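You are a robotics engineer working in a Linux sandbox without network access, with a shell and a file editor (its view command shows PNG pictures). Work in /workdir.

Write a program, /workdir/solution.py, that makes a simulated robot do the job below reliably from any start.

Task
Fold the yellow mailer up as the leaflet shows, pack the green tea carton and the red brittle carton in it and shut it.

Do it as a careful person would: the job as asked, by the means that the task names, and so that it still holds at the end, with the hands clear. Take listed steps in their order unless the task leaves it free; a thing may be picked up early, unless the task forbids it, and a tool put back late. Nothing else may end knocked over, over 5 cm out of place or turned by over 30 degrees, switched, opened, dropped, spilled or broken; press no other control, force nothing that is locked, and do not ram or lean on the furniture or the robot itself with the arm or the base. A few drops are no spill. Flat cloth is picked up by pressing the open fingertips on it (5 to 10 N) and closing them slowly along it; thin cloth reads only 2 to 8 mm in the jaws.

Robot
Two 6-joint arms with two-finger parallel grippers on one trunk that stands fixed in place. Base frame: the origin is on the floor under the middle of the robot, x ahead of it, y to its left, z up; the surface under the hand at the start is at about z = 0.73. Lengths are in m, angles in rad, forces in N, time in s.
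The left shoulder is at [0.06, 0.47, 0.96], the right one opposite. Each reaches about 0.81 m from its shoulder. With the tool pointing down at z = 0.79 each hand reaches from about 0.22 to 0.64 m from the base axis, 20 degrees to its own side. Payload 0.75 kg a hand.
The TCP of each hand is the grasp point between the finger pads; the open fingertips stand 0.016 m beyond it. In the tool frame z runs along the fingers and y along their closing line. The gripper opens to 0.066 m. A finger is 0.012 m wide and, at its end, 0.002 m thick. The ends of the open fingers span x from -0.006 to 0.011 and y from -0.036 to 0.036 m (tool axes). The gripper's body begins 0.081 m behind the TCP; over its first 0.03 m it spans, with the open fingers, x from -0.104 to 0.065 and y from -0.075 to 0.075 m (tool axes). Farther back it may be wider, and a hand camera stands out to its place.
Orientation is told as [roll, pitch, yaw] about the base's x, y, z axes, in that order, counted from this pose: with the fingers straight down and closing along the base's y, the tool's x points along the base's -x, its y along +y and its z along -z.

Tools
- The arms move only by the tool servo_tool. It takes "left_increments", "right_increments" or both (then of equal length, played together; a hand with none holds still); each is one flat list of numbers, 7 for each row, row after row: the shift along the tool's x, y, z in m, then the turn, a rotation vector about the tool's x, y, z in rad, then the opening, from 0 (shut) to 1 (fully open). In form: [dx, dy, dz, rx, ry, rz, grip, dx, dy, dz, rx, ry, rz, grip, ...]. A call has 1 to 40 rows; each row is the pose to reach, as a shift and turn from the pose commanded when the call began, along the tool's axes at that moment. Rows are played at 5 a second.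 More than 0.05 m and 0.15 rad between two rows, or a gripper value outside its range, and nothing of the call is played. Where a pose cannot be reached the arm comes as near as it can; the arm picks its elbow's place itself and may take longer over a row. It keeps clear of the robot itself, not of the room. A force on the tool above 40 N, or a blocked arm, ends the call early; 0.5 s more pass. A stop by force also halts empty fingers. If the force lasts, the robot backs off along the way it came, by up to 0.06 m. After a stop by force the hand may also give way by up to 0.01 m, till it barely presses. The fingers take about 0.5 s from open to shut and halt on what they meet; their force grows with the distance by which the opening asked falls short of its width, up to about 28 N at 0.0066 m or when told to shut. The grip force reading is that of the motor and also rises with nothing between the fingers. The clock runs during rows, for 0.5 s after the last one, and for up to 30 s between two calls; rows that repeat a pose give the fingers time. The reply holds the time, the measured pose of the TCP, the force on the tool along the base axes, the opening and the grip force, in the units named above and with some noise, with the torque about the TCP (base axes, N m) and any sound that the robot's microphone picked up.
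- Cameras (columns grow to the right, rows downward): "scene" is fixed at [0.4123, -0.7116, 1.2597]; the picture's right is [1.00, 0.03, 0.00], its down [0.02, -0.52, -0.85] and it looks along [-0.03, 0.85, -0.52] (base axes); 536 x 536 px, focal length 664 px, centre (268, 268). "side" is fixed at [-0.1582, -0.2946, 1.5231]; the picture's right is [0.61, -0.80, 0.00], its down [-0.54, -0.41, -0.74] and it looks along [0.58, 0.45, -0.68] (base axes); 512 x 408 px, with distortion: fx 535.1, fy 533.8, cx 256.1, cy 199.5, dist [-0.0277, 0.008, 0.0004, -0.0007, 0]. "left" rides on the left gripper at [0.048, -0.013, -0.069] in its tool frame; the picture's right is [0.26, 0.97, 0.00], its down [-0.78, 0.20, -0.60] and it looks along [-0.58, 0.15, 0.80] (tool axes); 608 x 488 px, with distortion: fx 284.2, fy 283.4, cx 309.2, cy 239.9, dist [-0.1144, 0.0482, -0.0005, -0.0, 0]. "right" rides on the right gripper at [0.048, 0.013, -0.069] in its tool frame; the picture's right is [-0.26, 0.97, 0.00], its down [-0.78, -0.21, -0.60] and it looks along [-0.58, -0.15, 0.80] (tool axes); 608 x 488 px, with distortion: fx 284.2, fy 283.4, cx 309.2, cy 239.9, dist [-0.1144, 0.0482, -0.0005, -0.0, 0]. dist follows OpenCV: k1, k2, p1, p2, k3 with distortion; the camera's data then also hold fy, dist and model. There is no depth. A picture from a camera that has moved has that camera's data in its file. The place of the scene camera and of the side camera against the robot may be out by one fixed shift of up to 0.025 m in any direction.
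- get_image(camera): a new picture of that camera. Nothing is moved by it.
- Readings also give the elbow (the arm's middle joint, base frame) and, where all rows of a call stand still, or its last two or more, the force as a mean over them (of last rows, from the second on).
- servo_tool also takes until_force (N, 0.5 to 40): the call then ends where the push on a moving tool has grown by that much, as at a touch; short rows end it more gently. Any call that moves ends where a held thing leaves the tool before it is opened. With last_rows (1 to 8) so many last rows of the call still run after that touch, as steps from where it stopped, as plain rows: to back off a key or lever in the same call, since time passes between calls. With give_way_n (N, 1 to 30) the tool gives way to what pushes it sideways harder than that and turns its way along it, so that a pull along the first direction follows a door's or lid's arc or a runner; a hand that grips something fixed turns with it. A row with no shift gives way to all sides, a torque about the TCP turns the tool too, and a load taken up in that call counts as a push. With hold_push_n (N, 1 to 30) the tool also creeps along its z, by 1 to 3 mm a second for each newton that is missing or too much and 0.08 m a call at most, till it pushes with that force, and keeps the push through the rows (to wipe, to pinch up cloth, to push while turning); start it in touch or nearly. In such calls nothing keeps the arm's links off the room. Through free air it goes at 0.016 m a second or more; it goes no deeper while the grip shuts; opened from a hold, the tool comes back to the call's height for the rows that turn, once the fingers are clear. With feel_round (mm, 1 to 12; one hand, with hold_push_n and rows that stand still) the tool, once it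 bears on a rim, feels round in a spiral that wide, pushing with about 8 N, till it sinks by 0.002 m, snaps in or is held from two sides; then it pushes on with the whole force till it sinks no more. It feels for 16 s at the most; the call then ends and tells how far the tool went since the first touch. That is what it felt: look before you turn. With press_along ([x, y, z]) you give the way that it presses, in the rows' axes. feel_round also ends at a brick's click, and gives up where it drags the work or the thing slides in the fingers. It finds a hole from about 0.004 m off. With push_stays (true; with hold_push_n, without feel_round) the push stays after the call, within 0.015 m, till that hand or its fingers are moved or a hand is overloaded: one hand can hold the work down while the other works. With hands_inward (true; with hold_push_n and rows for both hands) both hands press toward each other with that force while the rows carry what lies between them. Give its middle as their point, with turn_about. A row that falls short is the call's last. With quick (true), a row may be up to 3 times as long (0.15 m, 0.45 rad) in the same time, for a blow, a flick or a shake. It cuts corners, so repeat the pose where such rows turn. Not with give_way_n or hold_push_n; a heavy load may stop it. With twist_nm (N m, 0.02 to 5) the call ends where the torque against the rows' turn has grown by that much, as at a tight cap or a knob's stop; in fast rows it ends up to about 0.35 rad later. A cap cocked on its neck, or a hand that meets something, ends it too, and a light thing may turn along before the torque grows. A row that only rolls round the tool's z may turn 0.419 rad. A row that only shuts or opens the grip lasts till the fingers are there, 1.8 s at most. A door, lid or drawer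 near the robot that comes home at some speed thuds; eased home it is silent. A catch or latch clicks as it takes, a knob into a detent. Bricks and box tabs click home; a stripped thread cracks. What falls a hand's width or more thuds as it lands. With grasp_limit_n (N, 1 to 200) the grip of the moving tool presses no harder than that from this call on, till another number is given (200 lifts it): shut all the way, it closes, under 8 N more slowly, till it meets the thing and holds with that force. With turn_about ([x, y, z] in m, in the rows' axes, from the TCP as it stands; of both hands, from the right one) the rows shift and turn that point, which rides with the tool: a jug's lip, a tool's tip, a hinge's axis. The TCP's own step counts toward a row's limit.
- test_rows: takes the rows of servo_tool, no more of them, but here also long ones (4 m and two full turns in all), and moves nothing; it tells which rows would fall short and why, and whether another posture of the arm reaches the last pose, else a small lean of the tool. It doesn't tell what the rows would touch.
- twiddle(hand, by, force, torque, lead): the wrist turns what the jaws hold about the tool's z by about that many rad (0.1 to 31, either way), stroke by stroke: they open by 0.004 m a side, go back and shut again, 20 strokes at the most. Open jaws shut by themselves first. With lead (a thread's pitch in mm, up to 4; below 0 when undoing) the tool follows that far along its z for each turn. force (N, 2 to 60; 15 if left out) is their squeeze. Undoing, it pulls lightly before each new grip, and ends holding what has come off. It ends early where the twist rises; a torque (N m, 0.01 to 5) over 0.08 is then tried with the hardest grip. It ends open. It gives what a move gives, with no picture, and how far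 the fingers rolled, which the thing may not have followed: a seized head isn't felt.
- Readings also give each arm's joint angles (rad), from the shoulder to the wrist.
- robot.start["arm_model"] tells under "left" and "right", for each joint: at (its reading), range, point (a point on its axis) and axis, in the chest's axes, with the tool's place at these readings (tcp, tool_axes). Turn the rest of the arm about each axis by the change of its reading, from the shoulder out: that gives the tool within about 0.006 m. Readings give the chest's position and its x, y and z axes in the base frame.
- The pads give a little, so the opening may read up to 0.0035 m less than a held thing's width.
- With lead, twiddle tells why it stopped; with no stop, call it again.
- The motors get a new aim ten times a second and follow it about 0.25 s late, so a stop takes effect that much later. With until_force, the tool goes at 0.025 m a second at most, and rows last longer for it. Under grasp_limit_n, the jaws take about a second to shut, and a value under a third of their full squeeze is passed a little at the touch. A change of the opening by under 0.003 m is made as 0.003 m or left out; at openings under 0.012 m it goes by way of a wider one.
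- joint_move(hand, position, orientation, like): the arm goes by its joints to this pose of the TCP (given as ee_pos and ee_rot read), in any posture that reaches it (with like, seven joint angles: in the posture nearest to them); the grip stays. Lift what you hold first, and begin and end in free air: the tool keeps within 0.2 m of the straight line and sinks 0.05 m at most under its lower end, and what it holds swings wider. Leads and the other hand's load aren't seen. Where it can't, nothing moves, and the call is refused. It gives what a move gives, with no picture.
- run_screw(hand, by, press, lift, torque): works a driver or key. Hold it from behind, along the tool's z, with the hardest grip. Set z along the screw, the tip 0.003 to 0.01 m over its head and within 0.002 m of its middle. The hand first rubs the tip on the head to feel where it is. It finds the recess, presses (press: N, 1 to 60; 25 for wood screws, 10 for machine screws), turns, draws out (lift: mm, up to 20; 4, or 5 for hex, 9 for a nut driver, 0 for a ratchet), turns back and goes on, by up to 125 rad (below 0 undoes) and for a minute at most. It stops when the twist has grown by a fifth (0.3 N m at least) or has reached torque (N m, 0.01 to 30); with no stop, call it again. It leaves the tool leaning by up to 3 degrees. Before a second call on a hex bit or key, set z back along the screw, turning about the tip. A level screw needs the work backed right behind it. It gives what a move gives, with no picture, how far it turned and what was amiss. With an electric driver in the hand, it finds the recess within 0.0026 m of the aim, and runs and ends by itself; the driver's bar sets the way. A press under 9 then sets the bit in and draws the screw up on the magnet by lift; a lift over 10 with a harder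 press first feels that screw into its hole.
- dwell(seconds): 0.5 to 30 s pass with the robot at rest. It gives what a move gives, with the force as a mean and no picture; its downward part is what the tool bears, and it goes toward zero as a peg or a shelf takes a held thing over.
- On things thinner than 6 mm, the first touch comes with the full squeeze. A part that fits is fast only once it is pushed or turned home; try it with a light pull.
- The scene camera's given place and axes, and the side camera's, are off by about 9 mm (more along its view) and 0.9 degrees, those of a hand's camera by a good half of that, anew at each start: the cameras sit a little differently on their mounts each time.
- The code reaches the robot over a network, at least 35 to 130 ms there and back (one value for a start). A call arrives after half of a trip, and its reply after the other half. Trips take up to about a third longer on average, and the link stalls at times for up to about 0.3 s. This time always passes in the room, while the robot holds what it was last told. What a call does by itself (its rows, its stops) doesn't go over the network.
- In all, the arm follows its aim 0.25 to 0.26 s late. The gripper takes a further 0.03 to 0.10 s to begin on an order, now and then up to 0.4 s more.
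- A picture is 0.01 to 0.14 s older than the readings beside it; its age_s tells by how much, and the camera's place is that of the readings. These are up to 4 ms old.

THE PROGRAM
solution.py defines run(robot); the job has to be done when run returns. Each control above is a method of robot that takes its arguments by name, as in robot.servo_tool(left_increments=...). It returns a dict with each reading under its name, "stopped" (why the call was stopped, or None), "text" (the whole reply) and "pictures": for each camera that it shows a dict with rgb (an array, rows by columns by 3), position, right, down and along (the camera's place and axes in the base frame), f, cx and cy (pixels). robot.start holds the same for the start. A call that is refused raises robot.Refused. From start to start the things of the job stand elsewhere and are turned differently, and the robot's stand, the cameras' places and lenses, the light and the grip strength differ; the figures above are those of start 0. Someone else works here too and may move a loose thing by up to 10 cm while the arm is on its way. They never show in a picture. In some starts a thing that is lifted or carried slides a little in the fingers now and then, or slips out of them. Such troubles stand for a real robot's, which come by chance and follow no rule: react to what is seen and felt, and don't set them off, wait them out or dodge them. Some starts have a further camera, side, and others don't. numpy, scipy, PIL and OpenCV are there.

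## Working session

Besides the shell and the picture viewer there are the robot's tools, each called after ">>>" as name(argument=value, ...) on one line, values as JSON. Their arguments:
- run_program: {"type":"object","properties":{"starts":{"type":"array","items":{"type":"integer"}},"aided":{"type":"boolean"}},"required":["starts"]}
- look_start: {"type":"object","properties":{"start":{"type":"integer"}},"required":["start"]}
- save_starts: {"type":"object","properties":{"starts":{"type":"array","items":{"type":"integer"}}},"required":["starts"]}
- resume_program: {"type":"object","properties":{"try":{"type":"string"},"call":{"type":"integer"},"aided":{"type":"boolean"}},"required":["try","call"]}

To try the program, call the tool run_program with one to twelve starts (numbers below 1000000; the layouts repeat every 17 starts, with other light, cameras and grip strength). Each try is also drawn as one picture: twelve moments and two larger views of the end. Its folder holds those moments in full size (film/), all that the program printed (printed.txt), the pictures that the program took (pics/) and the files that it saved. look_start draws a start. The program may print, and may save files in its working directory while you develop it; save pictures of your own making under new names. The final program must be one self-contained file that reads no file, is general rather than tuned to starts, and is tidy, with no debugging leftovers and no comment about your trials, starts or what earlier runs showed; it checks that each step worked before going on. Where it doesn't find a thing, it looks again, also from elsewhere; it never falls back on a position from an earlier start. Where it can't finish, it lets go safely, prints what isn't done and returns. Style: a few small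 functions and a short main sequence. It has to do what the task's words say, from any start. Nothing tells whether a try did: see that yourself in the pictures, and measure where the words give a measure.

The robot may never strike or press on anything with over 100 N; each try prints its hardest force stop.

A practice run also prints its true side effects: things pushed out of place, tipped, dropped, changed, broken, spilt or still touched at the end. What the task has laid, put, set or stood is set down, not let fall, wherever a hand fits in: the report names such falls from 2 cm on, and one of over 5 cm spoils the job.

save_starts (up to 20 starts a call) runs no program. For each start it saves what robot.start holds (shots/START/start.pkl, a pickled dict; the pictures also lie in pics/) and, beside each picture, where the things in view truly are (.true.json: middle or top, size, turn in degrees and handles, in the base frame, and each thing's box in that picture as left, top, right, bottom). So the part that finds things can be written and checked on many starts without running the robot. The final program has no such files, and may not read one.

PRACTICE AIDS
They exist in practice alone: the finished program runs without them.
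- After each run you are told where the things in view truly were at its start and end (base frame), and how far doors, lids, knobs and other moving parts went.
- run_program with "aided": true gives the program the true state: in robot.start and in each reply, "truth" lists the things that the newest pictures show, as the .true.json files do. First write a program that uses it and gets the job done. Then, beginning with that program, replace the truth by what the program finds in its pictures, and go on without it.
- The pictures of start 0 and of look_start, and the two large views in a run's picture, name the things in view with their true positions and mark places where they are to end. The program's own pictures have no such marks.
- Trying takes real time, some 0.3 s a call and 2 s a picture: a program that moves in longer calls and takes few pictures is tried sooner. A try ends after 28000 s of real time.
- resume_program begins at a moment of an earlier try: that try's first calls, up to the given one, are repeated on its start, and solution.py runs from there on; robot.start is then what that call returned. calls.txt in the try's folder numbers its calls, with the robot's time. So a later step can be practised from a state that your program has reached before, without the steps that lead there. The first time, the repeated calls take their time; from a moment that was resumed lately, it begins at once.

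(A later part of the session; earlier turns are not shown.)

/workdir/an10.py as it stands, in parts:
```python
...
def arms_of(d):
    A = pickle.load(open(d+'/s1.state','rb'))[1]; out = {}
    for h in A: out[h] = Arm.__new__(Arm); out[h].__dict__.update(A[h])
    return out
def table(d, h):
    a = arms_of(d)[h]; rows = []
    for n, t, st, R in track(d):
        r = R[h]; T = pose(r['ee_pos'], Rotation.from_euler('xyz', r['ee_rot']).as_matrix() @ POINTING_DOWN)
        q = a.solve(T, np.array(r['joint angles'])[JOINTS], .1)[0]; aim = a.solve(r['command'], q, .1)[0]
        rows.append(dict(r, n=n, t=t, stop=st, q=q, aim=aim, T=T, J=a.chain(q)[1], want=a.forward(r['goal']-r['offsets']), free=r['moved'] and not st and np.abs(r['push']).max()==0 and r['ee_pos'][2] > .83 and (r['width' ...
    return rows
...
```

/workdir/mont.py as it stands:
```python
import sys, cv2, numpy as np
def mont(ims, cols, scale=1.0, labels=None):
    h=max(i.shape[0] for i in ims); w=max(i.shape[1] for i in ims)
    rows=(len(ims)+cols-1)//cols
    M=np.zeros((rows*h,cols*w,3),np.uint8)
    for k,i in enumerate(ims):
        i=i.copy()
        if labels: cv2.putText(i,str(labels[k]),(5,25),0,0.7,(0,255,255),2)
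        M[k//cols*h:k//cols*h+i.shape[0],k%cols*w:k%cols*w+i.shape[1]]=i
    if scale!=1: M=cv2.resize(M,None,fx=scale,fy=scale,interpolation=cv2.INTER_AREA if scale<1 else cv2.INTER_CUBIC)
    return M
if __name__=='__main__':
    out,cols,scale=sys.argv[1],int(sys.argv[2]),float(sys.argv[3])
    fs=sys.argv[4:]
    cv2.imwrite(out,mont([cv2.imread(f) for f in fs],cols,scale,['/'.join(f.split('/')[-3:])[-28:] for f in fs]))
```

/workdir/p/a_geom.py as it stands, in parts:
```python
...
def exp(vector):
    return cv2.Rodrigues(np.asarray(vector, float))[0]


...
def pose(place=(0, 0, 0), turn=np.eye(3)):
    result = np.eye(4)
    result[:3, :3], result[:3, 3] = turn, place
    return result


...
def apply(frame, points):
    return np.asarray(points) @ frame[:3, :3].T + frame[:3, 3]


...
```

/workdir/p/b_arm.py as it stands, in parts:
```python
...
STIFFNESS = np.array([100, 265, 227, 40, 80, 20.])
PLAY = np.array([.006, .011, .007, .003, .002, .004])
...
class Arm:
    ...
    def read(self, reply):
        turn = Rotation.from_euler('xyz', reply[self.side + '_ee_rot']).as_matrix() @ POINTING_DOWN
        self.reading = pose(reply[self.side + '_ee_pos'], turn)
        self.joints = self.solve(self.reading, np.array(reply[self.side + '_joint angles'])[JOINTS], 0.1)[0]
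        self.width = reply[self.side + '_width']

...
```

>>> run_program(starts=[18,24,32], aided=true)

```text
start 18: the program ran to its end; ended at 170 s after 64 calls; force stops 0; side effects: none; picture: runs/052_start18/film.png
truly, at the start (base frame, m): yellow mailer middle [0.33, 0.088, 0.731], turned -81.0 degrees; green tea carton middle [0.539, 0.328, 0.739], turned 161.0 degrees; yellow mailer inside top [0.334, 0.088, 0.733], turned -81.0 degrees; red brittle carton middle [0.558, -0.118, 0.738], turned 147.0 degrees; green tea mat middle [0.377, -0.715, 0.732], turned -90.0 degrees; banded mug middle [0.389, -0.416, 0.77], turned 177.0 degrees; yellow mailer left wall top middle [0.305, 0.248, 0.731], turned to 0.0 degrees (shut 90.0, open 0.0); yellow mailer left outer wall middle [0.31, 0.212, 0.731], turned to -0.0 degrees (shut 90.0, open 0.0); yellow mailer left inner wall middle [0.299, 0.282, 0.731], turned to 0.0 degrees (shut 90.0, open 0.0); yellow mailer left back ear middle [0.399, 0.215, 0.731], turned to 0.0 degrees (shut 90.0, open 0.0); banded cup middle [0.282, -0.417, 0.762], turned 177.0 degrees; small mesh pot middle [0.515, -0.435, 0.774], turned 180.0 degrees; tea setting leaflet middle [0.673, -0.695, 0.863], turned -90.0 degrees; yellow mailer left front ear middle [0.225, 0.187, 0.731], turned to -0.0 degrees (shut 90.0, open 0.0); yellow mailer left lid wing middle [0.488, 0.22, 0.731], turned to -0.0 degrees (shut 90.0, open 0.0); yellow mailer back wall middle [0.418, 0.102, 0.731], turned to -0.0 degrees (shut 90.0, open 0.0)
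truly, at the end (base frame, m): yellow mailer middle [0.33, 0.088, 0.731], turned -81.0 degrees; green tea carton middle [0.539, 0.328, 0.739], turned 161.0 degrees; yellow mailer inside top [0.334, 0.088, 0.733], turned -81.0 degrees; red brittle carton middle [0.558, -0.118, 0.738], turned 147.0 degrees; yellow mailer front wall middle [0.243, 0.074, 0.731], turned to 0.0 degrees (shut 90.0, open 0.0); yellow mailer right outer wall middle [0.35, -0.037, 0.731], turned to -0.0 degrees (shut 90.0, open 0.0); yellow mailer right front ear middle [0.262, -0.04, 0.731], turned to -0.0 degrees (shut 90.0, open 0.0); yellow mailer back wall middle [0.418, 0.102, 0.731], turned to -0.0 degrees (shut 90.0, open 0.0); yellow mailer right wall top middle [0.356, -0.072, 0.731], turned to 0.0 degrees (shut 90.0, open 0.0); yellow mailer right back ear middle [0.435, -0.012, 0.731], turned to 0.0 degrees (shut 90.0, open 0.0); yellow mailer left outer wall middle [0.31, 0.212, 0.731], turned to -0.0 degrees (shut 90.0, open 0.0); yellow mailer left front ear middle [0.225, 0.187, 0.731], turned to -0.0 degrees (shut 90.0, open 0.0); yellow mailer right inner wall middle [0.361, -0.107, 0.731], turned to 0.0 degrees (shut 90.0, open 0.0); yellow mailer left back ear middle [0.399, 0.215, 0.731], turned to 0.0 degrees (shut 90.0, open 0.0); yellow mailer left wall top middle [0.305, 0.248, 0.731], turned to 0.0 degrees (shut 90.0, open 0.0); yellow mailer lid middle [0.504, 0.116, 0.731], turned to -0.0 degrees (shut 90.0, open 0.0)
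truly, parts that move: yellow mailer left wall top turns from 90 (shut) to 0 (open) degrees: 0 at the start, 0 to 0 on the way, 0 at the end; yellow mailer left outer wall turns from 90 (shut) to 0 (open) degrees: -0 at the start, -0 to -0 on the way, -0 at the end; yellow mailer left inner wall turns from 90 (shut) to 0 (open) degrees: 0 at the start, 0 to 0 on the way, 0 at the end; yellow mailer left back ear turns from 90 (shut) to 0 (open) degrees: 0 at the start, 0 to 0 on the way, 0 at the end; yellow mailer left front ear turns from 90 (shut) to 0 (open) degrees: -0 at the start, -0 to -0 on the way, -0 at the end; yellow mailer left lid wing turns from 90 (shut) to 0 (open) degrees: -0 at the start, -0 to -0 on the way, -0 at the end; yellow mailer back wall turns from 90 (shut) to 0 (open) degrees: -0 at the start, -0 to -0 on the way, -0 at the end; yellow mailer right inner wall turns from 90 (shut) to 0 (open) degrees: 0 at the start, 0 to 0 on the way, 0 at the end

start 24: the program ran to its end; ended at 170 s after 64 calls; force stops 0; side effects: none; picture: runs/052_start24/film.png
truly, at the start (base frame, m): yellow mailer middle [0.402, 0.142, 0.731], turned -75.0 degrees; green tea carton middle [0.455, 0.462, 0.739], turned 60.0 degrees; yellow mailer inside top [0.406, 0.143, 0.733], turned -75.0 degrees; red brittle carton middle [0.383, -0.189, 0.738], turned -31.0 degrees; yellow mailer right front ear middle [0.348, 0.008, 0.731], turned to -0.0 degrees (shut 90.0, open 0.0); yellow mailer front wall middle [0.317, 0.118, 0.731], turned to 0.0 degrees (shut 90.0, open 0.0); yellow mailer right outer wall middle [0.436, 0.02, 0.731], turned to -0.0 degrees (shut 90.0, open 0.0); yellow mailer right wall top middle [0.445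, -0.014, 0.731], turned to 0.0 degrees (shut 90.0, open 0.0); yellow mailer left inner wall middle [0.35, 0.332, 0.731], turned to 0.0 degrees (shut 90.0, open 0.0); yellow mailer right inner wall middle [0.455, -0.048, 0.731], turned to 0.0 degrees (shut 90.0, open 0.0); yellow mailer left wall top middle [0.359, 0.298, 0.731], turned to 0.0 degrees (shut 90.0, open 0.0); yellow mailer left outer wall middle [0.369, 0.263, 0.731], turned to -0.0 degrees (shut 90.0, open 0.0); yellow mailer left front ear middle [0.287, 0.229, 0.731], turned to -0.0 degrees (shut 90.0, open 0.0); yellow mailer left back ear middle [0.456, 0.276, 0.731], turned to 0.0 degrees (shut 90.0, open 0.0); yellow mailer right back ear middle [0.517, 0.054, 0.731], turned to 0.0 degrees (shut 90.0, open 0.0); yellow mailer left lid wing middle [0.544, 0.291, 0.731], turned to -0.0 degrees (shut 90.0, open 0.0)
truly, at the end (base frame, m): yellow mailer middle [0.402, 0.142, 0.731], turned -75.0 degrees; green tea carton middle [0.455, 0.462, 0.739], turned 60.0 degrees; yellow mailer inside top [0.406, 0.143, 0.733], turned -75.0 degrees; red brittle carton middle [0.383, -0.189, 0.738], turned -31.0 degrees; yellow mailer front wall middle [0.317, 0.118, 0.731], turned to 0.0 degrees (shut 90.0, open 0.0); yellow mailer right front ear middle [0.348, 0.008, 0.731], turned to -0.0 degrees (shut 90.0, open 0.0); yellow mailer right outer wall middle [0.436, 0.02, 0.731], turned to -0.0 degrees (shut 90.0, open 0.0); yellow mailer right wall top middle [0.445, -0.014, 0.731], turned to 0.0 degrees (shut 90.0, open 0.0); yellow mailer left front ear middle [0.287, 0.229, 0.731], turned to -0.0 degrees (shut 90.0, open 0.0); yellow mailer right inner wall middle [0.455, -0.048, 0.731], turned to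 0.0 degrees (shut 90.0, open 0.0); yellow mailer left inner wall middle [0.35, 0.332, 0.731], turned to 0.0 degrees (shut 90.0, open 0.0); yellow mailer left wall top middle [0.359, 0.298, 0.731], turned to 0.0 degrees (shut 90.0, open 0.0); yellow mailer right back ear middle [0.517, 0.054, 0.731], turned to 0.0 degrees (shut 90.0, open 0.0); yellow mailer back wall middle [0.488, 0.165, 0.731], turned to -0.0 degrees (shut 90.0, open 0.0); yellow mailer left outer wall middle [0.369, 0.263, 0.731], turned to -0.0 degrees (shut 90.0, open 0.0); yellow mailer left back ear middle [0.456, 0.276, 0.731], turned to 0.0 degrees (shut 90.0, open 0.0)
truly, parts that move: yellow mailer right front ear turns from 90 (shut) to 0 (open) degrees: -0 at the start, -0 to -0 on the way, -0 at the end; yellow mailer front wall turns from 90 (shut) to 0 (open) degrees: 0 at the start, 0 to 0 on the way, 0 at the end; yellow mailer right outer wall turns from 90 (shut) to 0 (open) degrees: -0 at the start, -0 to -0 on the way, -0 at the end; yellow mailer right wall top turns from 90 (shut) to 0 (open) degrees: 0 at the start, 0 to 0 on the way, 0 at the end; yellow mailer left inner wall turns from 90 (shut) to 0 (open) degrees: 0 at the start, 0 to 0 on the way, 0 at the end; yellow mailer right inner wall turns from 90 (shut) to 0 (open) degrees: 0 at the start, 0 to 0 on the way, 0 at the end; yellow mailer left wall top turns from 90 (shut) to 0 (open) degrees: 0 at the start, 0 to 0 on the way, 0 at the end; yellow mailer left outer wall turns from 90 (shut) to 0 (open) degrees: -0 at the start, -0 to -0 on the way, -0 at the end

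start 32: the program ran to its end; ended at 168 s after 64 calls; force stops 0; side effects: none; picture: runs/052_start32/film.png
truly, at the start (base frame, m): yellow mailer middle [0.307, 0.099, 0.731], turned -73.0 degrees; green tea carton middle [0.341, 0.451, 0.739], turned 115.0 degrees; yellow mailer inside top [0.311, 0.1, 0.733], turned -73.0 degrees; red brittle carton middle [0.55, -0.12, 0.738], turned 117.0 degrees; green tea mat middle [0.377, -0.715, 0.732], turned -90.0 degrees; banded mug middle [0.389, -0.416, 0.77], turned 177.0 degrees; small mesh pot middle [0.515, -0.435, 0.774], turned -180.0 degrees; banded cup middle [0.282, -0.416, 0.762], turned 177.0 degrees; tea setting leaflet middle [0.674, -0.695, 0.863], turned -90.0 degrees; cup tray middle [0.34, -0.37, 0.738], turned -90.0 degrees; banded mug middle [0.389, -0.324, 0.77], turned -174.0 degrees; yellow mailer left lid wing middle [0.444, 0.252, 0.731], turned to -0.0 degrees (shut 90.0, open 0.0); yellow mailer left back ear middle [0.357, 0.234, 0.731], turned to 0.0 degrees (shut 90.0, open 0.0); banded cup middle [0.282, -0.324, 0.762], turned -174.0 degrees; yellow mailer left inner wall middle [0.249, 0.287, 0.731], turned to 0.0 degrees (shut 90.0, open 0.0); brass spoon middle [0.49, -0.32, 0.744], turned -90.0 degrees
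truly, at the end (base frame, m): yellow mailer middle [0.307, 0.099, 0.731], turned -73.0 degrees; green tea carton middle [0.341, 0.451, 0.739], turned 115.0 degrees; yellow mailer inside top [0.311, 0.1, 0.733], turned -73.0 degrees; red brittle carton middle [0.55, -0.12, 0.738], turned 117.0 degrees; yellow mailer right outer wall middle [0.344, -0.022, 0.731], turned to -0.0 degrees (shut 90.0, open 0.0); yellow mailer front wall middle [0.222, 0.072, 0.731], turned to 0.0 degrees (shut 90.0, open 0.0); yellow mailer right front ear middle [0.257, -0.037, 0.731], turned to -0.0 degrees (shut 90.0, open 0.0); yellow mailer back wall middle [0.392, 0.125, 0.731], turned to -0.0 degrees (shut 90.0, open 0.0); yellow mailer right wall top middle [0.355, -0.056, 0.731], turned to 0.0 degrees (shut 90.0, open 0.0); yellow mailer right back ear middle [0.425, 0.015, 0.731], turned to 0.0 degrees (shut 90.0, open 0.0); yellow mailer right inner wall middle [0.365, -0.09, 0.731], turned to 0.0 degrees (shut 90.0, open 0.0); yellow mailer left outer wall middle [0.27, 0.219, 0.731], turned to -0.0 degrees (shut 90.0, open 0.0); yellow mailer left front ear middle [0.189, 0.182, 0.731], turned to -0.0 degrees (shut 90.0, open 0.0); yellow mailer left back ear middle [0.357, 0.234, 0.731], turned to 0.0 degrees (shut 90.0, open 0.0); yellow mailer lid middle [0.476, 0.151, 0.731], turned to -0.0 degrees (shut 90.0, open 0.0); yellow mailer right lid wing middle [0.507, 0.05, 0.731], turned to 0.0 degrees (shut 90.0, open 0.0)
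truly, parts that move: yellow mailer left lid wing turns from 90 (shut) to 0 (open) degrees: -0 at the start, -0 to -0 on the way, -0 at the end; yellow mailer left back ear turns from 90 (shut) to 0 (open) degrees: 0 at the start, 0 to 0 on the way, 0 at the end; yellow mailer left inner wall turns from 90 (shut) to 0 (open) degrees: 0 at the start, 0 to 0 on the way, 0 at the end; yellow mailer left wall top turns from 90 (shut) to 0 (open) degrees: 0 at the start, 0 to 0 on the way, 0 at the end; yellow mailer right inner wall turns from 90 (shut) to 0 (open) degrees: 0 at the start, 0 to 0 on the way, 0 at the end; yellow mailer right wall top turns from 90 (shut) to 0 (open) degrees: 0 at the start, 0 to 0 on the way, 0 at the end; yellow mailer left outer wall turns from 90 (shut) to 0 (open) degrees: -0 at the start, -0 to -0 on the way, -0 at the end; yellow mailer back wall turns from 90 (shut) to 0 (open) degrees: -0 at the start, -0 to -0 on the way, -0 at the end
```

```bash
cd /workdir && head -5 runs/052_start*/log.txt && cat > an13.py <<'EOF'
import sys, pickle, glob
for f in ('p/a_geom.py','p/b_arm.py'): exec(open(f).read())
from an10 import arms_of, table
np.set_printoptions(precision=1, suppress=True, linewidth=200)
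def joints_at(arm, q):
    frame, points, axes = np.eye(4), [], []
    for point, axis, angle in zip(arm.points, arm.axes, q - arm.home):
        points.append(apply(frame, point)); axes.append(frame[:3, :3] @ axis)
        turn = exp(axis * angle); frame = frame @ pose(point - turn @ point, turn)
    return np.array(points), np.array(axes), frame @ arm.tool
if __name__ == '__main__':
  D = {}
  for d in sorted(glob.glob(f'runs/{sys.argv[1]}_start*')):
    for h in ('left','right'):
        arm = arms_of(d)[h]; R = [r for r in table(d, h) if r['free']]
        e = np.array([r['aim']-r['q'] for r in R]); s = np.array([r['lead']/PLAY for r in R]); out = []
        print(d[-2:], h, len(R))
        for j in range(6):
            F = []
            for r in R:
                P, A, T = joints_at(arm, r['q'])
                F.append([np.cross(A[j], p - P[j])[2] for p in (P[2], P[4], apply(T, [0, 0, -.12]), apply(T, [-.05, 0, -.12]))])
            F = np.array(F); X = np.c_[s[:, j], np.ones(len(R)), F[:, 2]]
            c, *_ = np.linalg.lstsq(X, e[:, j], rcond=1e-3); c0, *_ = np.linalg.lstsq(X[:, :2], e[:, j], rcond=1e-3)
            print('   ', j, c*1000, 'sd', ((e[:, j]-X@c).std()*1000).round(1), '| const', c0*1000, ((e[:, j]-X[:, :2]@c0).std()*1000).round(1), 'lever', F[:, 2].min().round(2), F[:, 2].max().round(2))
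        D[d[-2:], h] = e
  for h in ('left', 'right'):
    n = min(len(D[k, h]) for k in ('18', '24', '32'))
    print(h, (D['18', h][:n]-D['24', h][:n]).std(0)*1000, (D['32', h][:n]-D['24', h][:n]).std(0)*1000)
EOF
python3 an13.py 052
```

```text
==> runs/052_start18/log.txt <==
[0.3401, 0.2431, 1.0547] [0.012, 0.016, -0.003]
anchor left [ 0.  -0.6 -2.1  2.   3.  -1. ] None
[0.3727, -0.6511, 0.9889] [0.014, 0.024, -0.001]
anchor right [ 0.1  0.7 -3.   5.   9.  -1.1] None
STATE s1 at call 2

==> runs/052_start24/log.txt <==
[0.3213, 0.3296, 0.9931] [0.009, 0.016, -0.003]
anchor left [-0.2  0.3 -1.3  1.   5.   1. ] None
[0.2849, -0.0349, 0.933] [-0.019, 0.011, 0.004]
anchor right [-0.3 -0.7 -3.9 -9.   3.   1.1] None
STATE s1 at call 2

==> runs/052_start32/log.txt <==
[0.393, 0.3372, 1.0475] [0.007, 0.018, 0.0]
anchor left [ 0.3 -0.5 -2.  -0.   5.   0. ] None
[0.3896, -0.6152, 0.9226] [0.011, 0.025, -0.002]
anchor right [-0.6 -0.3 -2.  -1.   5.   0. ] None
STATE s1 at call 2
18 left 31
    0 [ 3.4 -1.   0. ] sd 2.3 | const [ 3.4 -1. ] 2.3 lever 0.0 0.0
    1 [11.3  4.2 54.4] sd 2.9 | const [  9.6 -16.1] 4.1 lever -0.51 -0.25
    2 [ 9.2 -3.  11.8] sd 3.1 | const [ 9.4 -5.6] 3.1 lever -0.3 -0.09
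    3 [  5.1  -1.2 177.5] sd 4.9 | const [6.3 1.9] 6.4 lever -0.03 0.05
    4 [  1.9  -1.5 114.2] sd 2.9 | const [3.3 1.3] 4.6 lever -0.03 0.08
    5 [ 9.3 -0.9  0. ] sd 6.1 | const [ 9.3 -0.9] 6.1 lever -0.0 0.0
18 right 25
    0 [ 4.9 -0.6  0. ] sd 2.4 | const [ 4.9 -0.6] 2.4 lever 0.0 0.0
    1 [13.6 16.  74.7] sd 3.9 | const [ 10.5 -19.2] 6.3 lever -0.58 -0.31
    2 [ 7.8 12.1 70.4] sd 4.0 | const [ 8.8 -7.6] 4.6 lever -0.33 -0.2
    3 [  5.5  -1.9 224.9] sd 3.6 | const [ 8.5 -0.8] 6.3 lever -0.04 0.05
    4 [  3.8  -0.  131.8] sd 3.2 | const [ 4.2 -0.1] 5.0 lever -0.05 0.05
    5 [7.8 1.5 0. ] sd 4.1 | const [7.8 1.5] 4.1 lever -0.0 0.0
24 left 30
    0 [ 3.8 -0.3  0. ] sd 2.7 | const [ 3.8 -0.3] 2.7 lever 0.0 0.0
    1 [10.  -7.4 20.9] sd 3.2 | const [  9.5 -15.1] 3.4 lever -0.51 -0.25
    2 [ 7.3  1.3 41.4] sd 3.2 | const [ 8.  -7.8] 3.8 lever -0.3 -0.09
    3 [  4.3   0.2 136.5] sd 3.7 | const [5.2 2.6] 4.8 lever -0.03 0.05
    4 [ 2.1  1.4 62. ] sd 2.9 | const [2.9 3. ] 3.5 lever -0.03 0.08
    5 [ 8.7 -0.5 -0. ] sd 4.0 | const [ 8.7 -0.5] 4.0 lever -0.0 0.0
24 right 25
    0 [ 3.5 -0.6  0. ] sd 3.4 | const [ 3.5 -0.6] 3.4 lever 0.0 0.0
    1 [15.1 10.5 63.4] sd 3.9 | const [ 12.5 -19.4] 5.7 lever -0.58 -0.31
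    2 [11.1 -2.2 28.6] sd 4.9 | const [ 11.6 -10.3] 5.0 lever -0.33 -0.2
    3 [  6.9  -4.2 177.7] sd 5.4 | const [ 9.2 -3.4] 6.8 lever -0.04 0.05
    4 [ 3.9  1.  84.5] sd 3.5 | const [4.2 0.9] 4.2 lever -0.05 0.05
    5 [ 8.2  3.6 -0. ] sd 5.9 | const [8.2 3.6] 5.9 lever -0.0 0.0
32 left 31
    0 [ 4.4 -0.3  0. ] sd 2.2 | const [ 4.4 -0.3] 2.2 lever 0.0 0.0
    1 [ 9.8 -1.8 31.2] sd 3.8 | const [  8.8 -13.5] 4.2 lever -0.51 -0.25
    2 [ 8.7  3.3 52.3] sd 3.0 | const [ 9.7 -8.3] 3.9 lever -0.3 -0.09
    3 [ 5.5  0.9 97.8] sd 3.1 | const [6.2 2.7] 3.8 lever -0.03 0.05
    4 [ 2.4  1.5 63.7] sd 2.6 | const [3.2 3.1] 3.3 lever -0.03 0.08
    5 [ 7.8 -0.7 -0. ] sd 4.2 | const [ 7.8 -0.7] 4.2 lever -0.0 0.0
32 right 25
    0 [ 3.2 -1.3  0. ] sd 2.3 | const [ 3.2 -1.3] 2.3 lever 0.0 0.0
    1 [14.9  8.9 58.6] sd 3.8 | const [ 12.5 -18.7] 5.4 lever -0.58 -0.31
    2 [11.   5.7 55.3] sd 4.8 | const [11.8 -9.8] 5.1 lever -0.33 -0.2
    3 [  8.5  -2.2 191.1] sd 5.3 | const [11.  -1.3] 6.9 lever -0.04 0.05
    4 [ 4.5  0.3 86.8] sd 3.3 | const [4.7 0.3] 4.2 lever -0.05 0.05
    5 [ 7.8 -0.4  0. ] sd 5.8 | const [ 7.8 -0.4] 5.8 lever -0.0 0.0
left [ 4.  12.2  6.9  6.4  5.7 13. ] [ 4.9 10.8  7.1  6.   4.9 11.3]
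right [2.7 3.8 5.8 6.6 4.7 6.8] [2.7 3.6 5.8 5.8 4.5 8.1]
```

```bash
cd /workdir && cat > an14.py <<'EOF'
from an13 import *
data = []
for d in sorted(glob.glob('runs/052_start*')):
    for h in ('left','right'):
        arm = arms_of(d)[h]
        for r in table(d, h):
            if r['free']: data.append((h, r['aim']-r['q'], r['lead']/PLAY, *joints_at(arm, r['q']), r['J'], d))
e = np.array([x[1] for x in data]); s = np.array([x[2] for x in data]); Js = np.array([x[6] for x in data])
def lev(com): return np.array([[np.cross(A[j], apply(T, com) - P[j])[2] for j in range(6)] for _, _, _, P, A, T, _, _ in data])
def res(p, mode):
    L = lev([p[12], 0, p[13]])
    play = p[:6] + (p[14:20]*np.abs(L) if mode else 0)
    return np.r_[(e - play*s - p[6:12]*L).ravel()*1000, p[6:12]*3, p[14:20]*3]
for mode in (0, 1):
    f = least_squares(res, np.r_[PLAY, np.full(6, .05), 0, -.12, np.zeros(6)], args=(mode,), loss='soft_l1', f_scale=6)
    R = f.fun[:-12].reshape(-1, 6)
    print(f.x[:6]*1000, f.x[6:12]*1000, 'N', f.x[6:12]*STIFFNESS, f.x[12:14]*1000, f.x[14:]*1000, 'sd', R.std(0))
    X = np.einsum('nij,nj->ni', Js, R)
    for h in ('left', 'right'):
        for d in sorted({x[7] for x in data}):
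            k = np.array([x[0] == h and x[7] == d for x in data]); print(h, d[-2:], X[k].mean(0), X[k].std(0))
EOF
python3 an14.py
```

```text
[ 4.  11.9  9.2  5.5  3.   7.9] [ -0.   40.4  30.5 112.   62.2 816.4] N [-0.  10.7  6.9  4.5  5.  16.3] [ -1.5 -89.4] [0. 0. 0. 0. 0. 0.] sd [2.7 4.2 4.3 4.9 3.4 5.3]
left 18 [ 0.   0.3 -0.  -0.4 -0.6 -0.4] [0.8 0.8 1.1 2.6 3.5 2.7]
left 24 [ 0.1 -0.   0.1  0.2  0.2 -0.8] [0.9 0.9 1.1 2.6 3.7 3.3]
left 32 [ 0.1  0.2 -0.5  0.9  1.5  0.1] [0.8 0.7 1.1 3.1 3.9 2.4]
right 18 [ 0.3 -0.3 -0.1 -0.   0.3 -0.5] [1.5 0.9 1.5 3.8 3.1 3.1]
right 24 [ 0.5 -0.1  0.4  0.1 -0.5 -0.6] [1.6 1.1 1.7 3.2 3.5 2.5]
right 32 [ 0.6 -0.2 -0.   0.3 -0.3  0.5] [1.5 0.9 1.4 3.7 4.  2.9]
[4.  0.3 8.6 7.1 2.6 7.9] [  -0.    42.6   31.3  117.9   63.3 -129.1] N [-0.  11.3  7.1  4.7  5.1 -2.6] [ 11.1 -91.5] [ -0.   27.9   2.  -43.8   9.8  -0. ] sd [2.7 3.5 4.3 4.9 3.4 5.3]
left 18 [ 0.   0.3  0.1 -0.2 -1.2 -0.3] [0.8 0.8 0.8 2.5 3.1 2.8]
left 24 [ 0.2 -0.   0.1  0.3 -0.1 -0.6] [1.  0.9 0.9 2.3 3.2 3.3]
left 32 [ 0.2  0.2 -0.4  1.1  0.9  0.2] [0.8 0.7 0.9 3.  2.8 2.4]
right 18 [ 0.3 -0.3 -0.   0.3  0.1 -0.7] [1.5 0.9 1.5 3.9 3.4 3. ]
right 24 [ 0.5 -0.1  0.5  0.3 -0.7 -0.8] [1.6 1.1 1.4 3.2 3.1 2.5]
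right 32 [ 0.6 -0.2  0.1  0.6 -0.5  0.4] [1.5 0.9 1.  3.3 3.8 2.9]
```

```bash
cd /workdir && echo "--- 20"; ./lg 050_start20 9 10 | head -34; echo "--- 25"; ./lg 050_start25 9 10 | head -30
```

```text
--- 20
## 9 pack the green carton
217 t446 pinch err 2,0,1 w2 F -2,1,2 | 385,114 1 | BW 89
222   SEE 184 0.71 358,62,1 moved 3,2,1 vs 2,0,0
229 t464 gripped err -1,-2,-1 w43 F 1,0,2 | 356,62 1 | 
     gre 516,320,730 -104 true 512,322,740 76 tilt 0
231 t471 set err 10,3,2 w43 F 2,0,3 | 277,-42 36 | lid 5.4 RLW -3.7
     gre 351,62,733 -89 true 359,69,739 92 tilt 0
     in box 0.32 ('3,4,3', 91)
Trouble: the green tea carton is not in the box.
235 t477 TROUBLE  | 279,-41 38 | lid 1.3 RLW -1.5
247   SEE 120 0.71 280,-40,37 moved -77,-102,37 vs 1,1,-1
     in box 0.00 ('130,35,3', 56)
TEXT 252 ["left hand out of reach, approached as far as the arm can: row 11 (row 11: the arm would meet the robot's body; short by 0.013 m and 0.0 rad)"]
Trouble: a pose is out of reach.
252 t503 TROUBLE  | 362,-159 164 | 
TEXT 253 ["left hand out of reach, approached as far as the arm can: row 1 (row 1: the arm would meet the robot's body; short by 0.012 m and 0.017 rad)"]
265   SEE -82 0.04 294,-66,-99 moved 14,-27,-136 vs -68,93,-263 BW 96(91) LOW 85(90)
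Trouble: the mailer is not seen clearly.
265 t517 TROUBLE  | 362,-159 164 | 
277   SEE -83 0.04 292,-69,-100 moved 12,-29,-138 vs -70,90,-264 BW 96(91) LOW 95(90)
Trouble: the mailer is not seen clearly.
277 t529 TROUBLE  | 362,-159 164 | 
NOT DONE pack the green carton
--- 25
## 9 pack the green carton
233 t474 pinch err -5,0,3 w2 F -4,4,6 | 365,121 -1 | 
238   SEE 148 0.66 353,63,0 moved -2,3,0 vs 3,1,0 LOW 82(90) LLW -1(-26)
257 t497 gripped err -6,2,1 w44 F 1,1,4 | 350,62 0 | 
     gre 458,334,730 97 true 451,331,739 -83 tilt 0
259 t503 set err 0,0,5 w44 F 0,0,11 | 353,59 1 | lid -5.0
     gre 346,63,733 90 true 345,66,742 -93 tilt 0
     in box 0.34 ('-5,6,3', 87)
Trouble: the green tea carton is not in the box.
263 t509 TROUBLE  | 353,65 -1 | lid -1.4
275   SEE 176 0.64 355,65,-1 moved 2,3,-1 vs 2,0,0 LOW 90 LLW -2(-26)
     in box 0.38 ('-6,3,3', 88)
Trouble: the green tea carton is not in sight.
294 t537 TROUBLE  | 353,65 -1 | 
306   SEE 182 0.65 355,66,-1 moved 0,0,0 vs 2,1,0 LLW -2(-26)
     in box 0.37 ('-4,3,3', 86)
Trouble: the green tea carton is not in sight.
325 t563 TROUBLE  | 353,65 -1 | 
337   SEE 183 0.65 355,66,-1 moved 0,0,0 vs 2,1,0 LLW -2(-26)
     in box 0.37 ('-5,3,3', 86)
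Trouble: the green tea carton is not in sight.
356 t590 TROUBLE  | 353,65 -1 | 
NOT DONE pack the green carton
```

```bash
cd /workdir && echo "--- 20"; ./lg 050_start20 3 4; echo "--- 23"; ./lg 050_start23 3 4; echo "--- 32"; ./lg 050_start32 3 4 | head -50;  echo "--- 24"; ./lg 050_start24 3 4
```

```text
--- 20
## 3 lift the lid
47 t54 hold err -1,2,3 w0 F -6,-7,25 | 303,123 2 | 
52   SEE 145 0.81 305,123,2 moved 0,1,0 vs 2,0,0 
53 t62 pried err -12,-12,-8 w66 F 0,0,-4 | 303,123 2 | LLW 6.1
58   SEE 153 0.79 305,123,2 moved 0,0,0 vs 2,0,0 LLW 6
63   SEE 145 0.81 305,123,2 moved 0,0,0 vs 2,0,0 
64 t72 pried err -7,-4,-8 w66 F 1,4,-4 | 303,123 2 | LLW 51
69   SEE 152 0.78 305,123,2 moved 0,0,0 vs 2,0,0 LLW 23
71 t86 hold err 2,2,5 w0 F -3,-10,27 | 304,126 2 | LLW 23
76   SEE 192 0.78 306,127,1 moved 1,3,0 vs 2,1,-1 
78 t101 swung err 17,8,4 w66 F 6,7,1 | 315,121 -5 tilt 2 | BW 97 lid 4.1 LLW 95 RLW -3.9
83   SEE 116 0.71 318,121,-7 moved 12,-6,-8 vs 2,1,-1 BW 49 LLW 52
## 4 raise the front wall
90   SEE 230 0.80 379,121,-2 moved -9,1,-2 vs 2,0,0 BW 46(49) lid -0(4)
96   SEE 229 0.80 386,120,0 moved -2,0,0 vs 2,0,0 lid -0(4)
99 t143 tilted err 2,2,-1 w2 F -5,2,0 | 369,122 0 tilt 43 | FW 42 BW 51 lid -2.7 LLW -24 ROW 2.5 RLW? -1.2
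106   SEE 198 0.74 379,116,1 moved -7,-5,1 vs 1,0,0 BW 41
107 t162 hold err 0,2,4 w0 F -1,-1,24 | 378,117 1 | FW 13 BW 42 LLW? 0.3 ROW 0.4
109 t175 over err -4,-4,5 w66 F -8,6,11 | 379,117 0 | FW 151 LFE -44 RFE -44
114   SEE 150 0.71 382,116,0 moved 3,1,-1 vs 3,-1,0 LFE -15(-20) RFE -20
--- 23
## 3 lift the lid
49   SEE 256 0.87 332,123,5 moved 2,3,5 vs 3,2,1 
55   SEE 287 0.89 328,121,1 moved -2,1,1 vs 2,2,1 
56 t64 hold err -1,1,2 w0 F 3,2,20 | 326,119 0 | 
61   SEE 173 0.83 328,121,1 moved 0,0,0 vs 2,2,1 
62 t72 pried err -3,5,-9 w66 F -2,6,-2 | 326,119 0 | LLW 39
67   SEE 189 0.82 329,122,1 moved 1,1,0 vs 3,3,1 LLW 15
69 t84 hold err 2,0,3 w0 F -2,-7,24 | 326,120 0 | LLW 15
74   SEE 203 0.83 329,123,0 moved 0,1,0 vs 3,3,0 
76 t99 swung err 17,10,3 w66 F 6,6,-7 | 333,117 -5 tilt 1 | BW 102 lid 4.9 LLW 17 RLW -9.9
81   SEE 130 0.72 339,117,-7 moved 10,-5,-7 vs 3,2,0 BW 51 lid 1(5)
## 4 raise the front wall
88   SEE 297 0.86 385,122,-2 moved -3,2,-2 vs 2,2,0 lid 0(5)
91 t132 tilted err -1,-1,-4 w2 F -9,2,-1 | 367,122 -1 tilt 43 | FW 43 BW 51 lid -0.9 LLW -26 RLW? -1.1
98   SEE 252 0.82 380,120,0 moved -5,-1,2 vs 2,2,0 BW 42
99 t150 hold err 0,2,3 w0 F -1,-2,24 | 378,118 0 | FW 13 BW 43 LLW? -0.7
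101 t164 over err -3,-1,3 w66 F -9,8,11 | 378,118 -1 | FW 150 LFE -39 RFE -39
106   SEE 189 0.73 381,120,0 moved 1,0,0 vs 3,2,1 
--- 32
## 3 lift the lid
68   SEE 241 0.84 319,113,7 moved 2,-7,7 vs 6,-4,0 
74   SEE 247 0.85 321,120,4 moved 4,0,4 vs 5,-3,0 
80   SEE 250 0.86 322,123,2 moved 5,3,2 vs 6,-3,-1 
81 t100 hold err 6,-4,3 w0 F -9,-9,29 | 319,128 4 | 
86   SEE 118 0.73 326,125,3 moved 5,2,2 vs 7,-3,-1 
87 t108 pried err -11,-14,-8 w66 F 4,-3,-5 | 319,128 4 | LLW 5.9
92   SEE 126 0.73 326,125,3 moved -1,0,0 vs 7,-3,-1 LLW 6
97   SEE 114 0.72 326,124,3 moved 0,0,0 vs 7,-4,-1 
98 t118 pried err -5,-2,-10 w66 F 1,4,-4 | 319,128 4 | LLW 49
103   SEE 126 0.73 325,124,4 moved -1,0,0 vs 6,-4,0 LLW 22
105 t131 hold err 8,-2,4 w0 F -3,-11,36 | 323,141 3 | LLW 21
110   SEE 174 0.77 330,138,2 moved 5,14,-2 vs 7,-3,-1 
TEXT 111 ['stopped in row 17 (right hand): the force on the tool passed its limit at 46 N']
Trouble: stopped in row 17 (right hand): the force on the tool passed its limit at 46 N.
111 t137 TROUBLE  | 322,142 3 tilt 3 | BW 4.0 lid 2.5 LLW 25 RFE 2.6 RBE 2.3 ROW 2.8
123   SEE 262 0.83 327,140,3 moved -3,1,1 vs 6,-3,-1 
129   SEE 246 0.85 323,119,3 moved -6,-1,3 vs 6,-4,0 
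130 t165 hold err 1,0,4 w0 F -2,-8,28 | 318,124 3 | BW -0.0 lid? 0.3 LLW? 22 ROW 0.0
135   SEE 166 0.75 326,122,3 moved 3,3,0 vs 8,-2,0 
137 t179 swung err 12,5,4 w66 F 6,3,-4 | 331,119 -5 tilt 1 | BW 96 lid 4.2 LLW 108
142   SEE 112 0.70 337,116,-6 moved 11,-6,-8 vs 6,-3,-1 BW 35 lid 0(4) LLW 56
Trouble: the lid has not come up.
142 t182 TROUBLE  | 331,119 -5 | BW 35 LLW 57
154   SEE 242 0.81 333,116,-6 moved -4,-1,-1 vs 5,-3,0 
160   SEE 237 0.84 336,120,-3 moved 6,0,-3 vs 6,-3,0 
166   SEE 240 0.85 335,121,-2 moved 5,1,-2 vs 6,-4,0 
167 t220 hold err 0,1,4 w0 F -3,-10,28 | 330,126 -2 | lid? -0.3
172   SEE 132 0.72 338,124,-3 moved 3,2,0 vs 8,-3,-1 LLW 45
174 t235 swung err 19,12,8 w65 F 8,11,-3 | 314,134 9 | BW 114
179   SEE 81 0.64 320,130,8 moved -18,6,11 vs 6,-4,-1 BW 61 LLW 55
## 4 raise the front wall
186   SEE 186 0.78 357,115,9 moved -31,-5,9 vs 5,-4,-1 BW 57(60)
192   SEE 208 0.81 374,118,6 moved -14,-2,6 vs 6,-4,-1 
198   SEE 214 0.81 379,119,4 moved -9,-1,4 vs 6,-5,-1 
204   SEE 215 0.80 382,120,3 moved -6,0,3 vs 6,-4,-1 
Trouble: the mailer does not slide into place.
204 t274 TROUBLE  | 376,124 4 | BW? 60
216   SEE 244 0.81 382,120,3 moved 0,1,0 vs 6,-4,-1 
222   SEE 219 0.80 383,120,2 moved -5,0,2 vs 6,-4,-1 
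Trouble: the left hand cannot reach [0.432 0.255 0.883].
223 t300 TROUBLE  | 379,126 3 | BW? 57
235   SEE 242 0.81 382,121,2 moved -1,2,-1 vs 5,-4,-1 LLW 66(59)
Trouble: the left hand cannot reach [0.43  0.246 0.886].
236 t321 TROUBLE  | 378,127 2 | 
248   SEE 244 0.81 381,122,1 moved -1,1,-1 vs 5,-4,-1 LLW 66(59)
Trouble: the left hand cannot reach [0.43  0.246 0.886].
249 t342 TROUBLE  | 377,128 2 | 
NOT DONE raise the front wall
--- 24
## 3 lift the lid
71   SEE 244 0.86 340,122,4 moved 10,2,4 vs -2,-3,0 
77   SEE 237 0.86 332,120,1 moved 2,0,1 vs -1,-2,0 
78 t90 hold err -1,1,2 w0 F -1,-4,25 | 334,123 1 | 
83   SEE 116 0.75 333,120,1 moved 1,0,0 vs -1,-3,0 
84 t98 pried err -2,6,-10 w66 F -1,7,-1 | 333,122 1 | LLW 38
89   SEE 128 0.75 332,120,1 moved 0,-1,0 vs -1,-2,0 LLW 15
91 t111 hold err 1,0,2 w0 F -4,-10,27 | 333,123 1 | LLW 14
96   SEE 164 0.76 333,121,1 moved 1,1,0 vs 0,-2,0 
98 t126 swung err 8,2,5 w66 F 5,1,-5 | 339,121 -2 | BW 103 lid 5.5 RLW -8.8
103   SEE 88 0.67 338,119,-2 moved 5,-2,-3 vs -1,-2,0 BW 52 lid 1(6) RLW -1(-9)
## 4 raise the front wall
110   SEE 233 0.83 382,122,-1 moved -6,2,-1 vs -2,-2,0 lid 0(6)
113 t161 tilted err -1,-2,-3 w2 F -8,0,0 | 367,126 -1 tilt 44 | FW 43 BW 52 lid -0.1 LLW -25 RLW? -1.0
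120   SEE 146 0.70 375,119,0 moved -7,-3,2 vs -3,-3,0 BW 43
121 t180 hold err 0,4,3 w0 F 2,2,22 | 378,122 0 | FW 14 BW 44 LLW? -1.0
123 t193 over err -5,-3,4 w66 F -10,7,11 | 378,122 0 | FW 152 LFE -46 RFE -46
128   SEE 154 0.72 376,119,0 moved 1,0,0 vs -2,-3,0 LFE -22 RFE -20
```

```bash
cd /workdir && echo "--- 25"; ./lg 050_start25 4 6 | head -40; grep -h "blocked" runs/050_start25/log.txt | cut -c1-400; echo "--- 28"; ./lg 050_start28 0 2;  echo "--- 32"; ./lg 050_start32 0 2; echo "--- 24"; ./lg 050_start24 0 2
```

```text
--- 25
## 4 raise the front wall
94   SEE 252 0.78 380,122,-1 moved -8,2,-1 vs 3,1,1 lid 0(5)
100   SEE 260 0.80 386,121,0 moved -2,1,0 vs 2,2,0 lid -0(5)
103 t149 tilted err 1,0,-2 w2 F -7,1,0 | 368,122 0 tilt 44 | FW 44 BW 52 lid -1.3 LLW -25 ROW 2.4 RLW? -1.1
110   SEE 234 0.76 381,119,2 moved -5,-2,2 vs 2,1,0 BW 44
111 t167 hold err -1,2,4 w0 F -4,-4,24 | 379,118 2 | FW 14 BW 45 LLW? -1.1
113 t180 over err -6,-1,2 w66 F -10,7,11 | 380,119 1 | FW 152 LFE -47 RFE -47 ROW 0.0
118   SEE 146 0.67 383,120,2 moved 2,1,0 vs 3,1,1 LFE -22 RFE -21
## 5 raise the back wall
120 t188 hold err -2,2,4 w66 F -1,-6,26 | 380,119 1 | FW 88 LFE -22 RFE -22
123 t207 over err 14,2,10 w0 F 9,-1,2 | 380,119 2 | BW 140 LBE -8.3 RBE -8.3
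128   SEE 169 0.65 382,120,2 moved -1,0,0 vs 3,1,0 BW 79(140)
## 6 fold the left side
130 t220 pinch err -4,3,4 w2 F 2,2,4 | 376,120 2 | BW 78 LBE -1.1 RBE -1.1
TEXT 132 ['stopped in row 28 (left hand): the arm was blocked (hand on something outside)']
Trouble: stopped in row 28 (left hand): the arm was blocked (hand on something outside).
132 t228 TROUBLE  | 358,127 12 | FW 90 BW 84 LLW -43
144   SEE 250 0.70 365,122,5 moved -16,2,4 vs 2,0,0 LLW -1(-26)
145 t250 pinch err 1,1,3 w2 F -1,-3,5 | 365,122 5 | BW 77 lid 1.0 LLW -26
148 t262 ear over err -5,-1,1 w0 F -5,3,4 | 369,121 3 | BW 71 LBE 159
151 t277 ear over err 0,4,2 w0 F 6,1,-5 | 375,117 -1 | LFE 154 LBE 92
156   SEE 144 0.61 377,119,-1 moved 0,-1,-1 vs 2,2,0 BW 71 LLW -1(-26)
158 t288 lifted err -5,-2,3 w66 F -5,1,4 | 377,76 -1 tilt 6 | LFE 90 ROW 2.3 RWT 2.0
159 t290 down err -4,-3,3 w66 F -5,1,3 | 378,116 -2 | LOW 9.3 LWT 4.7 LIW 4.2
160 t298 up err -3,4,1 w66 F -6,6,3 | 378,116 -2 | LOW 90 LWT 24 LIW 12
165   SEE 85 0.50 379,118,-2 moved 2,-1,-1 vs 1,2,0 LLW -1(-26)
170   SEE 157 0.58 382,118,-2 moved 2,1,0 vs 3,1,0 LLW -1(-26)
171 t313 back held err -2,1,4 w2 F 3,4,6 | 379,117 -2 | FW 88 BW 88 LOW? 48 LWT 9.8 LIW 1.4
174 t327 squeeze err -2,-2,7 w8 F -2,2,0 | 378,116 -2 | LBE 90 LOW 90 LWT 73 LIW 108
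176 t330 slid err -1,-2,7 w8 F 1,-1,1 | 378,116 -2 | 
177 t332 squeeze err -1,-2,7 w8 F 2,-1,0 | 378,116 -2 | LWT 75 LIW 105
179 t335 slid err -2,-2,6 w9 F 0,2,-1 | 377,116 -2 | LWT 80 LIW 100
180 t337 out err -7,2,0 w27 F 0,1,-4 | 377,116 -2 | 
182 t349 seated err -7,2,1 w0 F -1,1,-5 | 379,119 -2 | LWT 89 LIW 90
187   SEE 222 0.69 382,121,-2 moved 0,3,0 vs 3,2,0 LLW -1(-26)
TEXT 132 ['stops so far: 1', 'stopped in row 28 (left hand): the arm was blocked (hand on something outside); the commanded pose is now the measured one']
Trouble: stopped in row 28 (left hand): the arm was blocked (hand on something outside); the commanded pose is now the measured one.
--- 28
## 0 find the mailer
     dropped side
## 1 put the red carton aside
Trouble: the right hand cannot reach [ 0.465 -0.084  0.753].
30 t31 TROUBLE  | 360,160 3 | 
40   SEE 258 0.86 357,159,3 moved 0,1,0 vs -3,-1,0 
48 t54 gripped err 2,3,1 w42 F -6,-4,4 | 360,160 3 | 
     red 460,-101,730 90 true 465,-96,739 91 tilt 0
50 t59 set err 1,1,1 w42 F 0,0,3 | 360,160 3 | 
     red 560,-135,730 0 true 565,-132,738 1 tilt 0
## 2 put the green carton aside
--- 32
## 0 find the mailer
## 1 put the red carton aside
Trouble: the right hand cannot reach [ 0.553 -0.128  0.753].
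32 t37 TROUBLE  | 307,99 17 | 
43   SEE 239 0.82 313,95,16 moved 0,0,0 vs 6,-4,-1 
53 t62 gripped err 0,-6,-6 w41 F -12,-6,5 | 307,99 17 | 
     red 553,-128,730 116 true 548,-120,739 116 tilt 0
55 t67 set err 0,-5,-6 w41 F 0,0,4 | 307,99 17 | 
     red 560,-135,730 0 true 567,-134,738 0 tilt 0
## 2 put the green carton aside
--- 24
## 0 find the mailer
## 1 put the red carton aside
34 t38 gripped err 0,2,0 w0 F 2,2,2 | 402,142 15 | 
     red 380,-187,730 -31 true 448,-200,738 -31 tilt 0
Trouble: the red brittle carton is not in the fingers.
34 t38 TROUBLE  | 402,142 15 | 
46   SEE 298 0.81 401,139,15 moved 0,-1,0 vs -1,-3,0 
56 t60 gripped err -2,3,0 w42 F -3,-3,4 | 402,142 15 | 
     red 447,-201,730 -30 true 448,-199,739 -30 tilt 0
58 t64 set err 0,2,-1 w42 F -10,-6,5 | 402,142 15 | 
     red 560,-135,730 0 true 564,-131,738 0 tilt 0
## 2 put the green carton aside
```

```bash
cd /workdir && grep -h "left the tool" runs/050_start*/log.txt | grep TEXT | cut -c1-110 | sort | uniq | head -20; grep -n "SAG\|PLAY\|def \|class " sim.py 2>/dev/null | head -50; grep -n "SAG\|PLAY" rep.py
```

```text
TEXT 146 ['stopped in row 14 (left hand): the held thing left the tool; the commanded pose is now the measured
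TEXT 146 ['stopped in row 15 (left hand): the held thing left the tool; the commanded pose is now the measured
TEXT 147 ['stopped in row 1 (left hand): the held thing left the tool; the commanded pose is now the measured 
TEXT 177 ['stops so far: 1, the hardest at 40 N', 'stopped in row 15 (left hand): the held thing left the tool
TEXT 279 ['stopped in row 7 (right hand): the held thing left the tool; the commanded pose is now the measured
TEXT 303 ['stopped in row 6 (right hand): the held thing left the tool; the commanded pose is now the measured
TEXT 338 ['stops so far: 1, the hardest at 40 N', 'stopped in row 7 (right hand): the held thing left the tool
8:def rect(x0, x1, y0, y1): return [(x0, y0), (x1, y0), (x1, y1), (x0, y1)]
9:def sym(P): return P + [(x, -y) for x, y in P]
25:def quat(R): return np.roll(Rot.from_matrix(R).as_quat(), 1)
29:def build(st, th, kc, mu, M=None, MUG=-.228):
31:    def panel(n):
68:class Refused(Exception): pass
69:class Robot:
71:    def __init__(s, n=9, kc=0.03, mu=.25, yld=23.5, place=None, keep=0.56):
88:    def step(s, dt):
110:    def film(s, every): s.every = every; s.next = s.d.time
111:    def snap(s): s.frames.append((s.d.time, s.d.qpos.copy()))
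112:    def T(s, n): b = s.d.body(n); return pose(b.xpos, b.xmat.reshape(3, 3))
113:    def angles(s): return dict(zip(s.names, np.degrees(s.d.qpos[s.ci])))
114:    def reply(s):
120:        def ent(n, name, c):
126:    def servo_tool(s, left_increments=None, right_increments=None, grasp_limit_n=None, **kw):
146:    def dwell(s, seconds): s.step(seconds); return s.reply()
147:    def get_image(s, camera):
168:    def dump(s):
170:    def load(s, x):
172:    def render(s, qpos, az, el, n=300, span=0.26, centre=(0, 0, 0.09)):
190:    def sheet(s, out='v/s.png', views=None, cols=6, n=300, k=12, **kw):
198:def hull(m, g):
```

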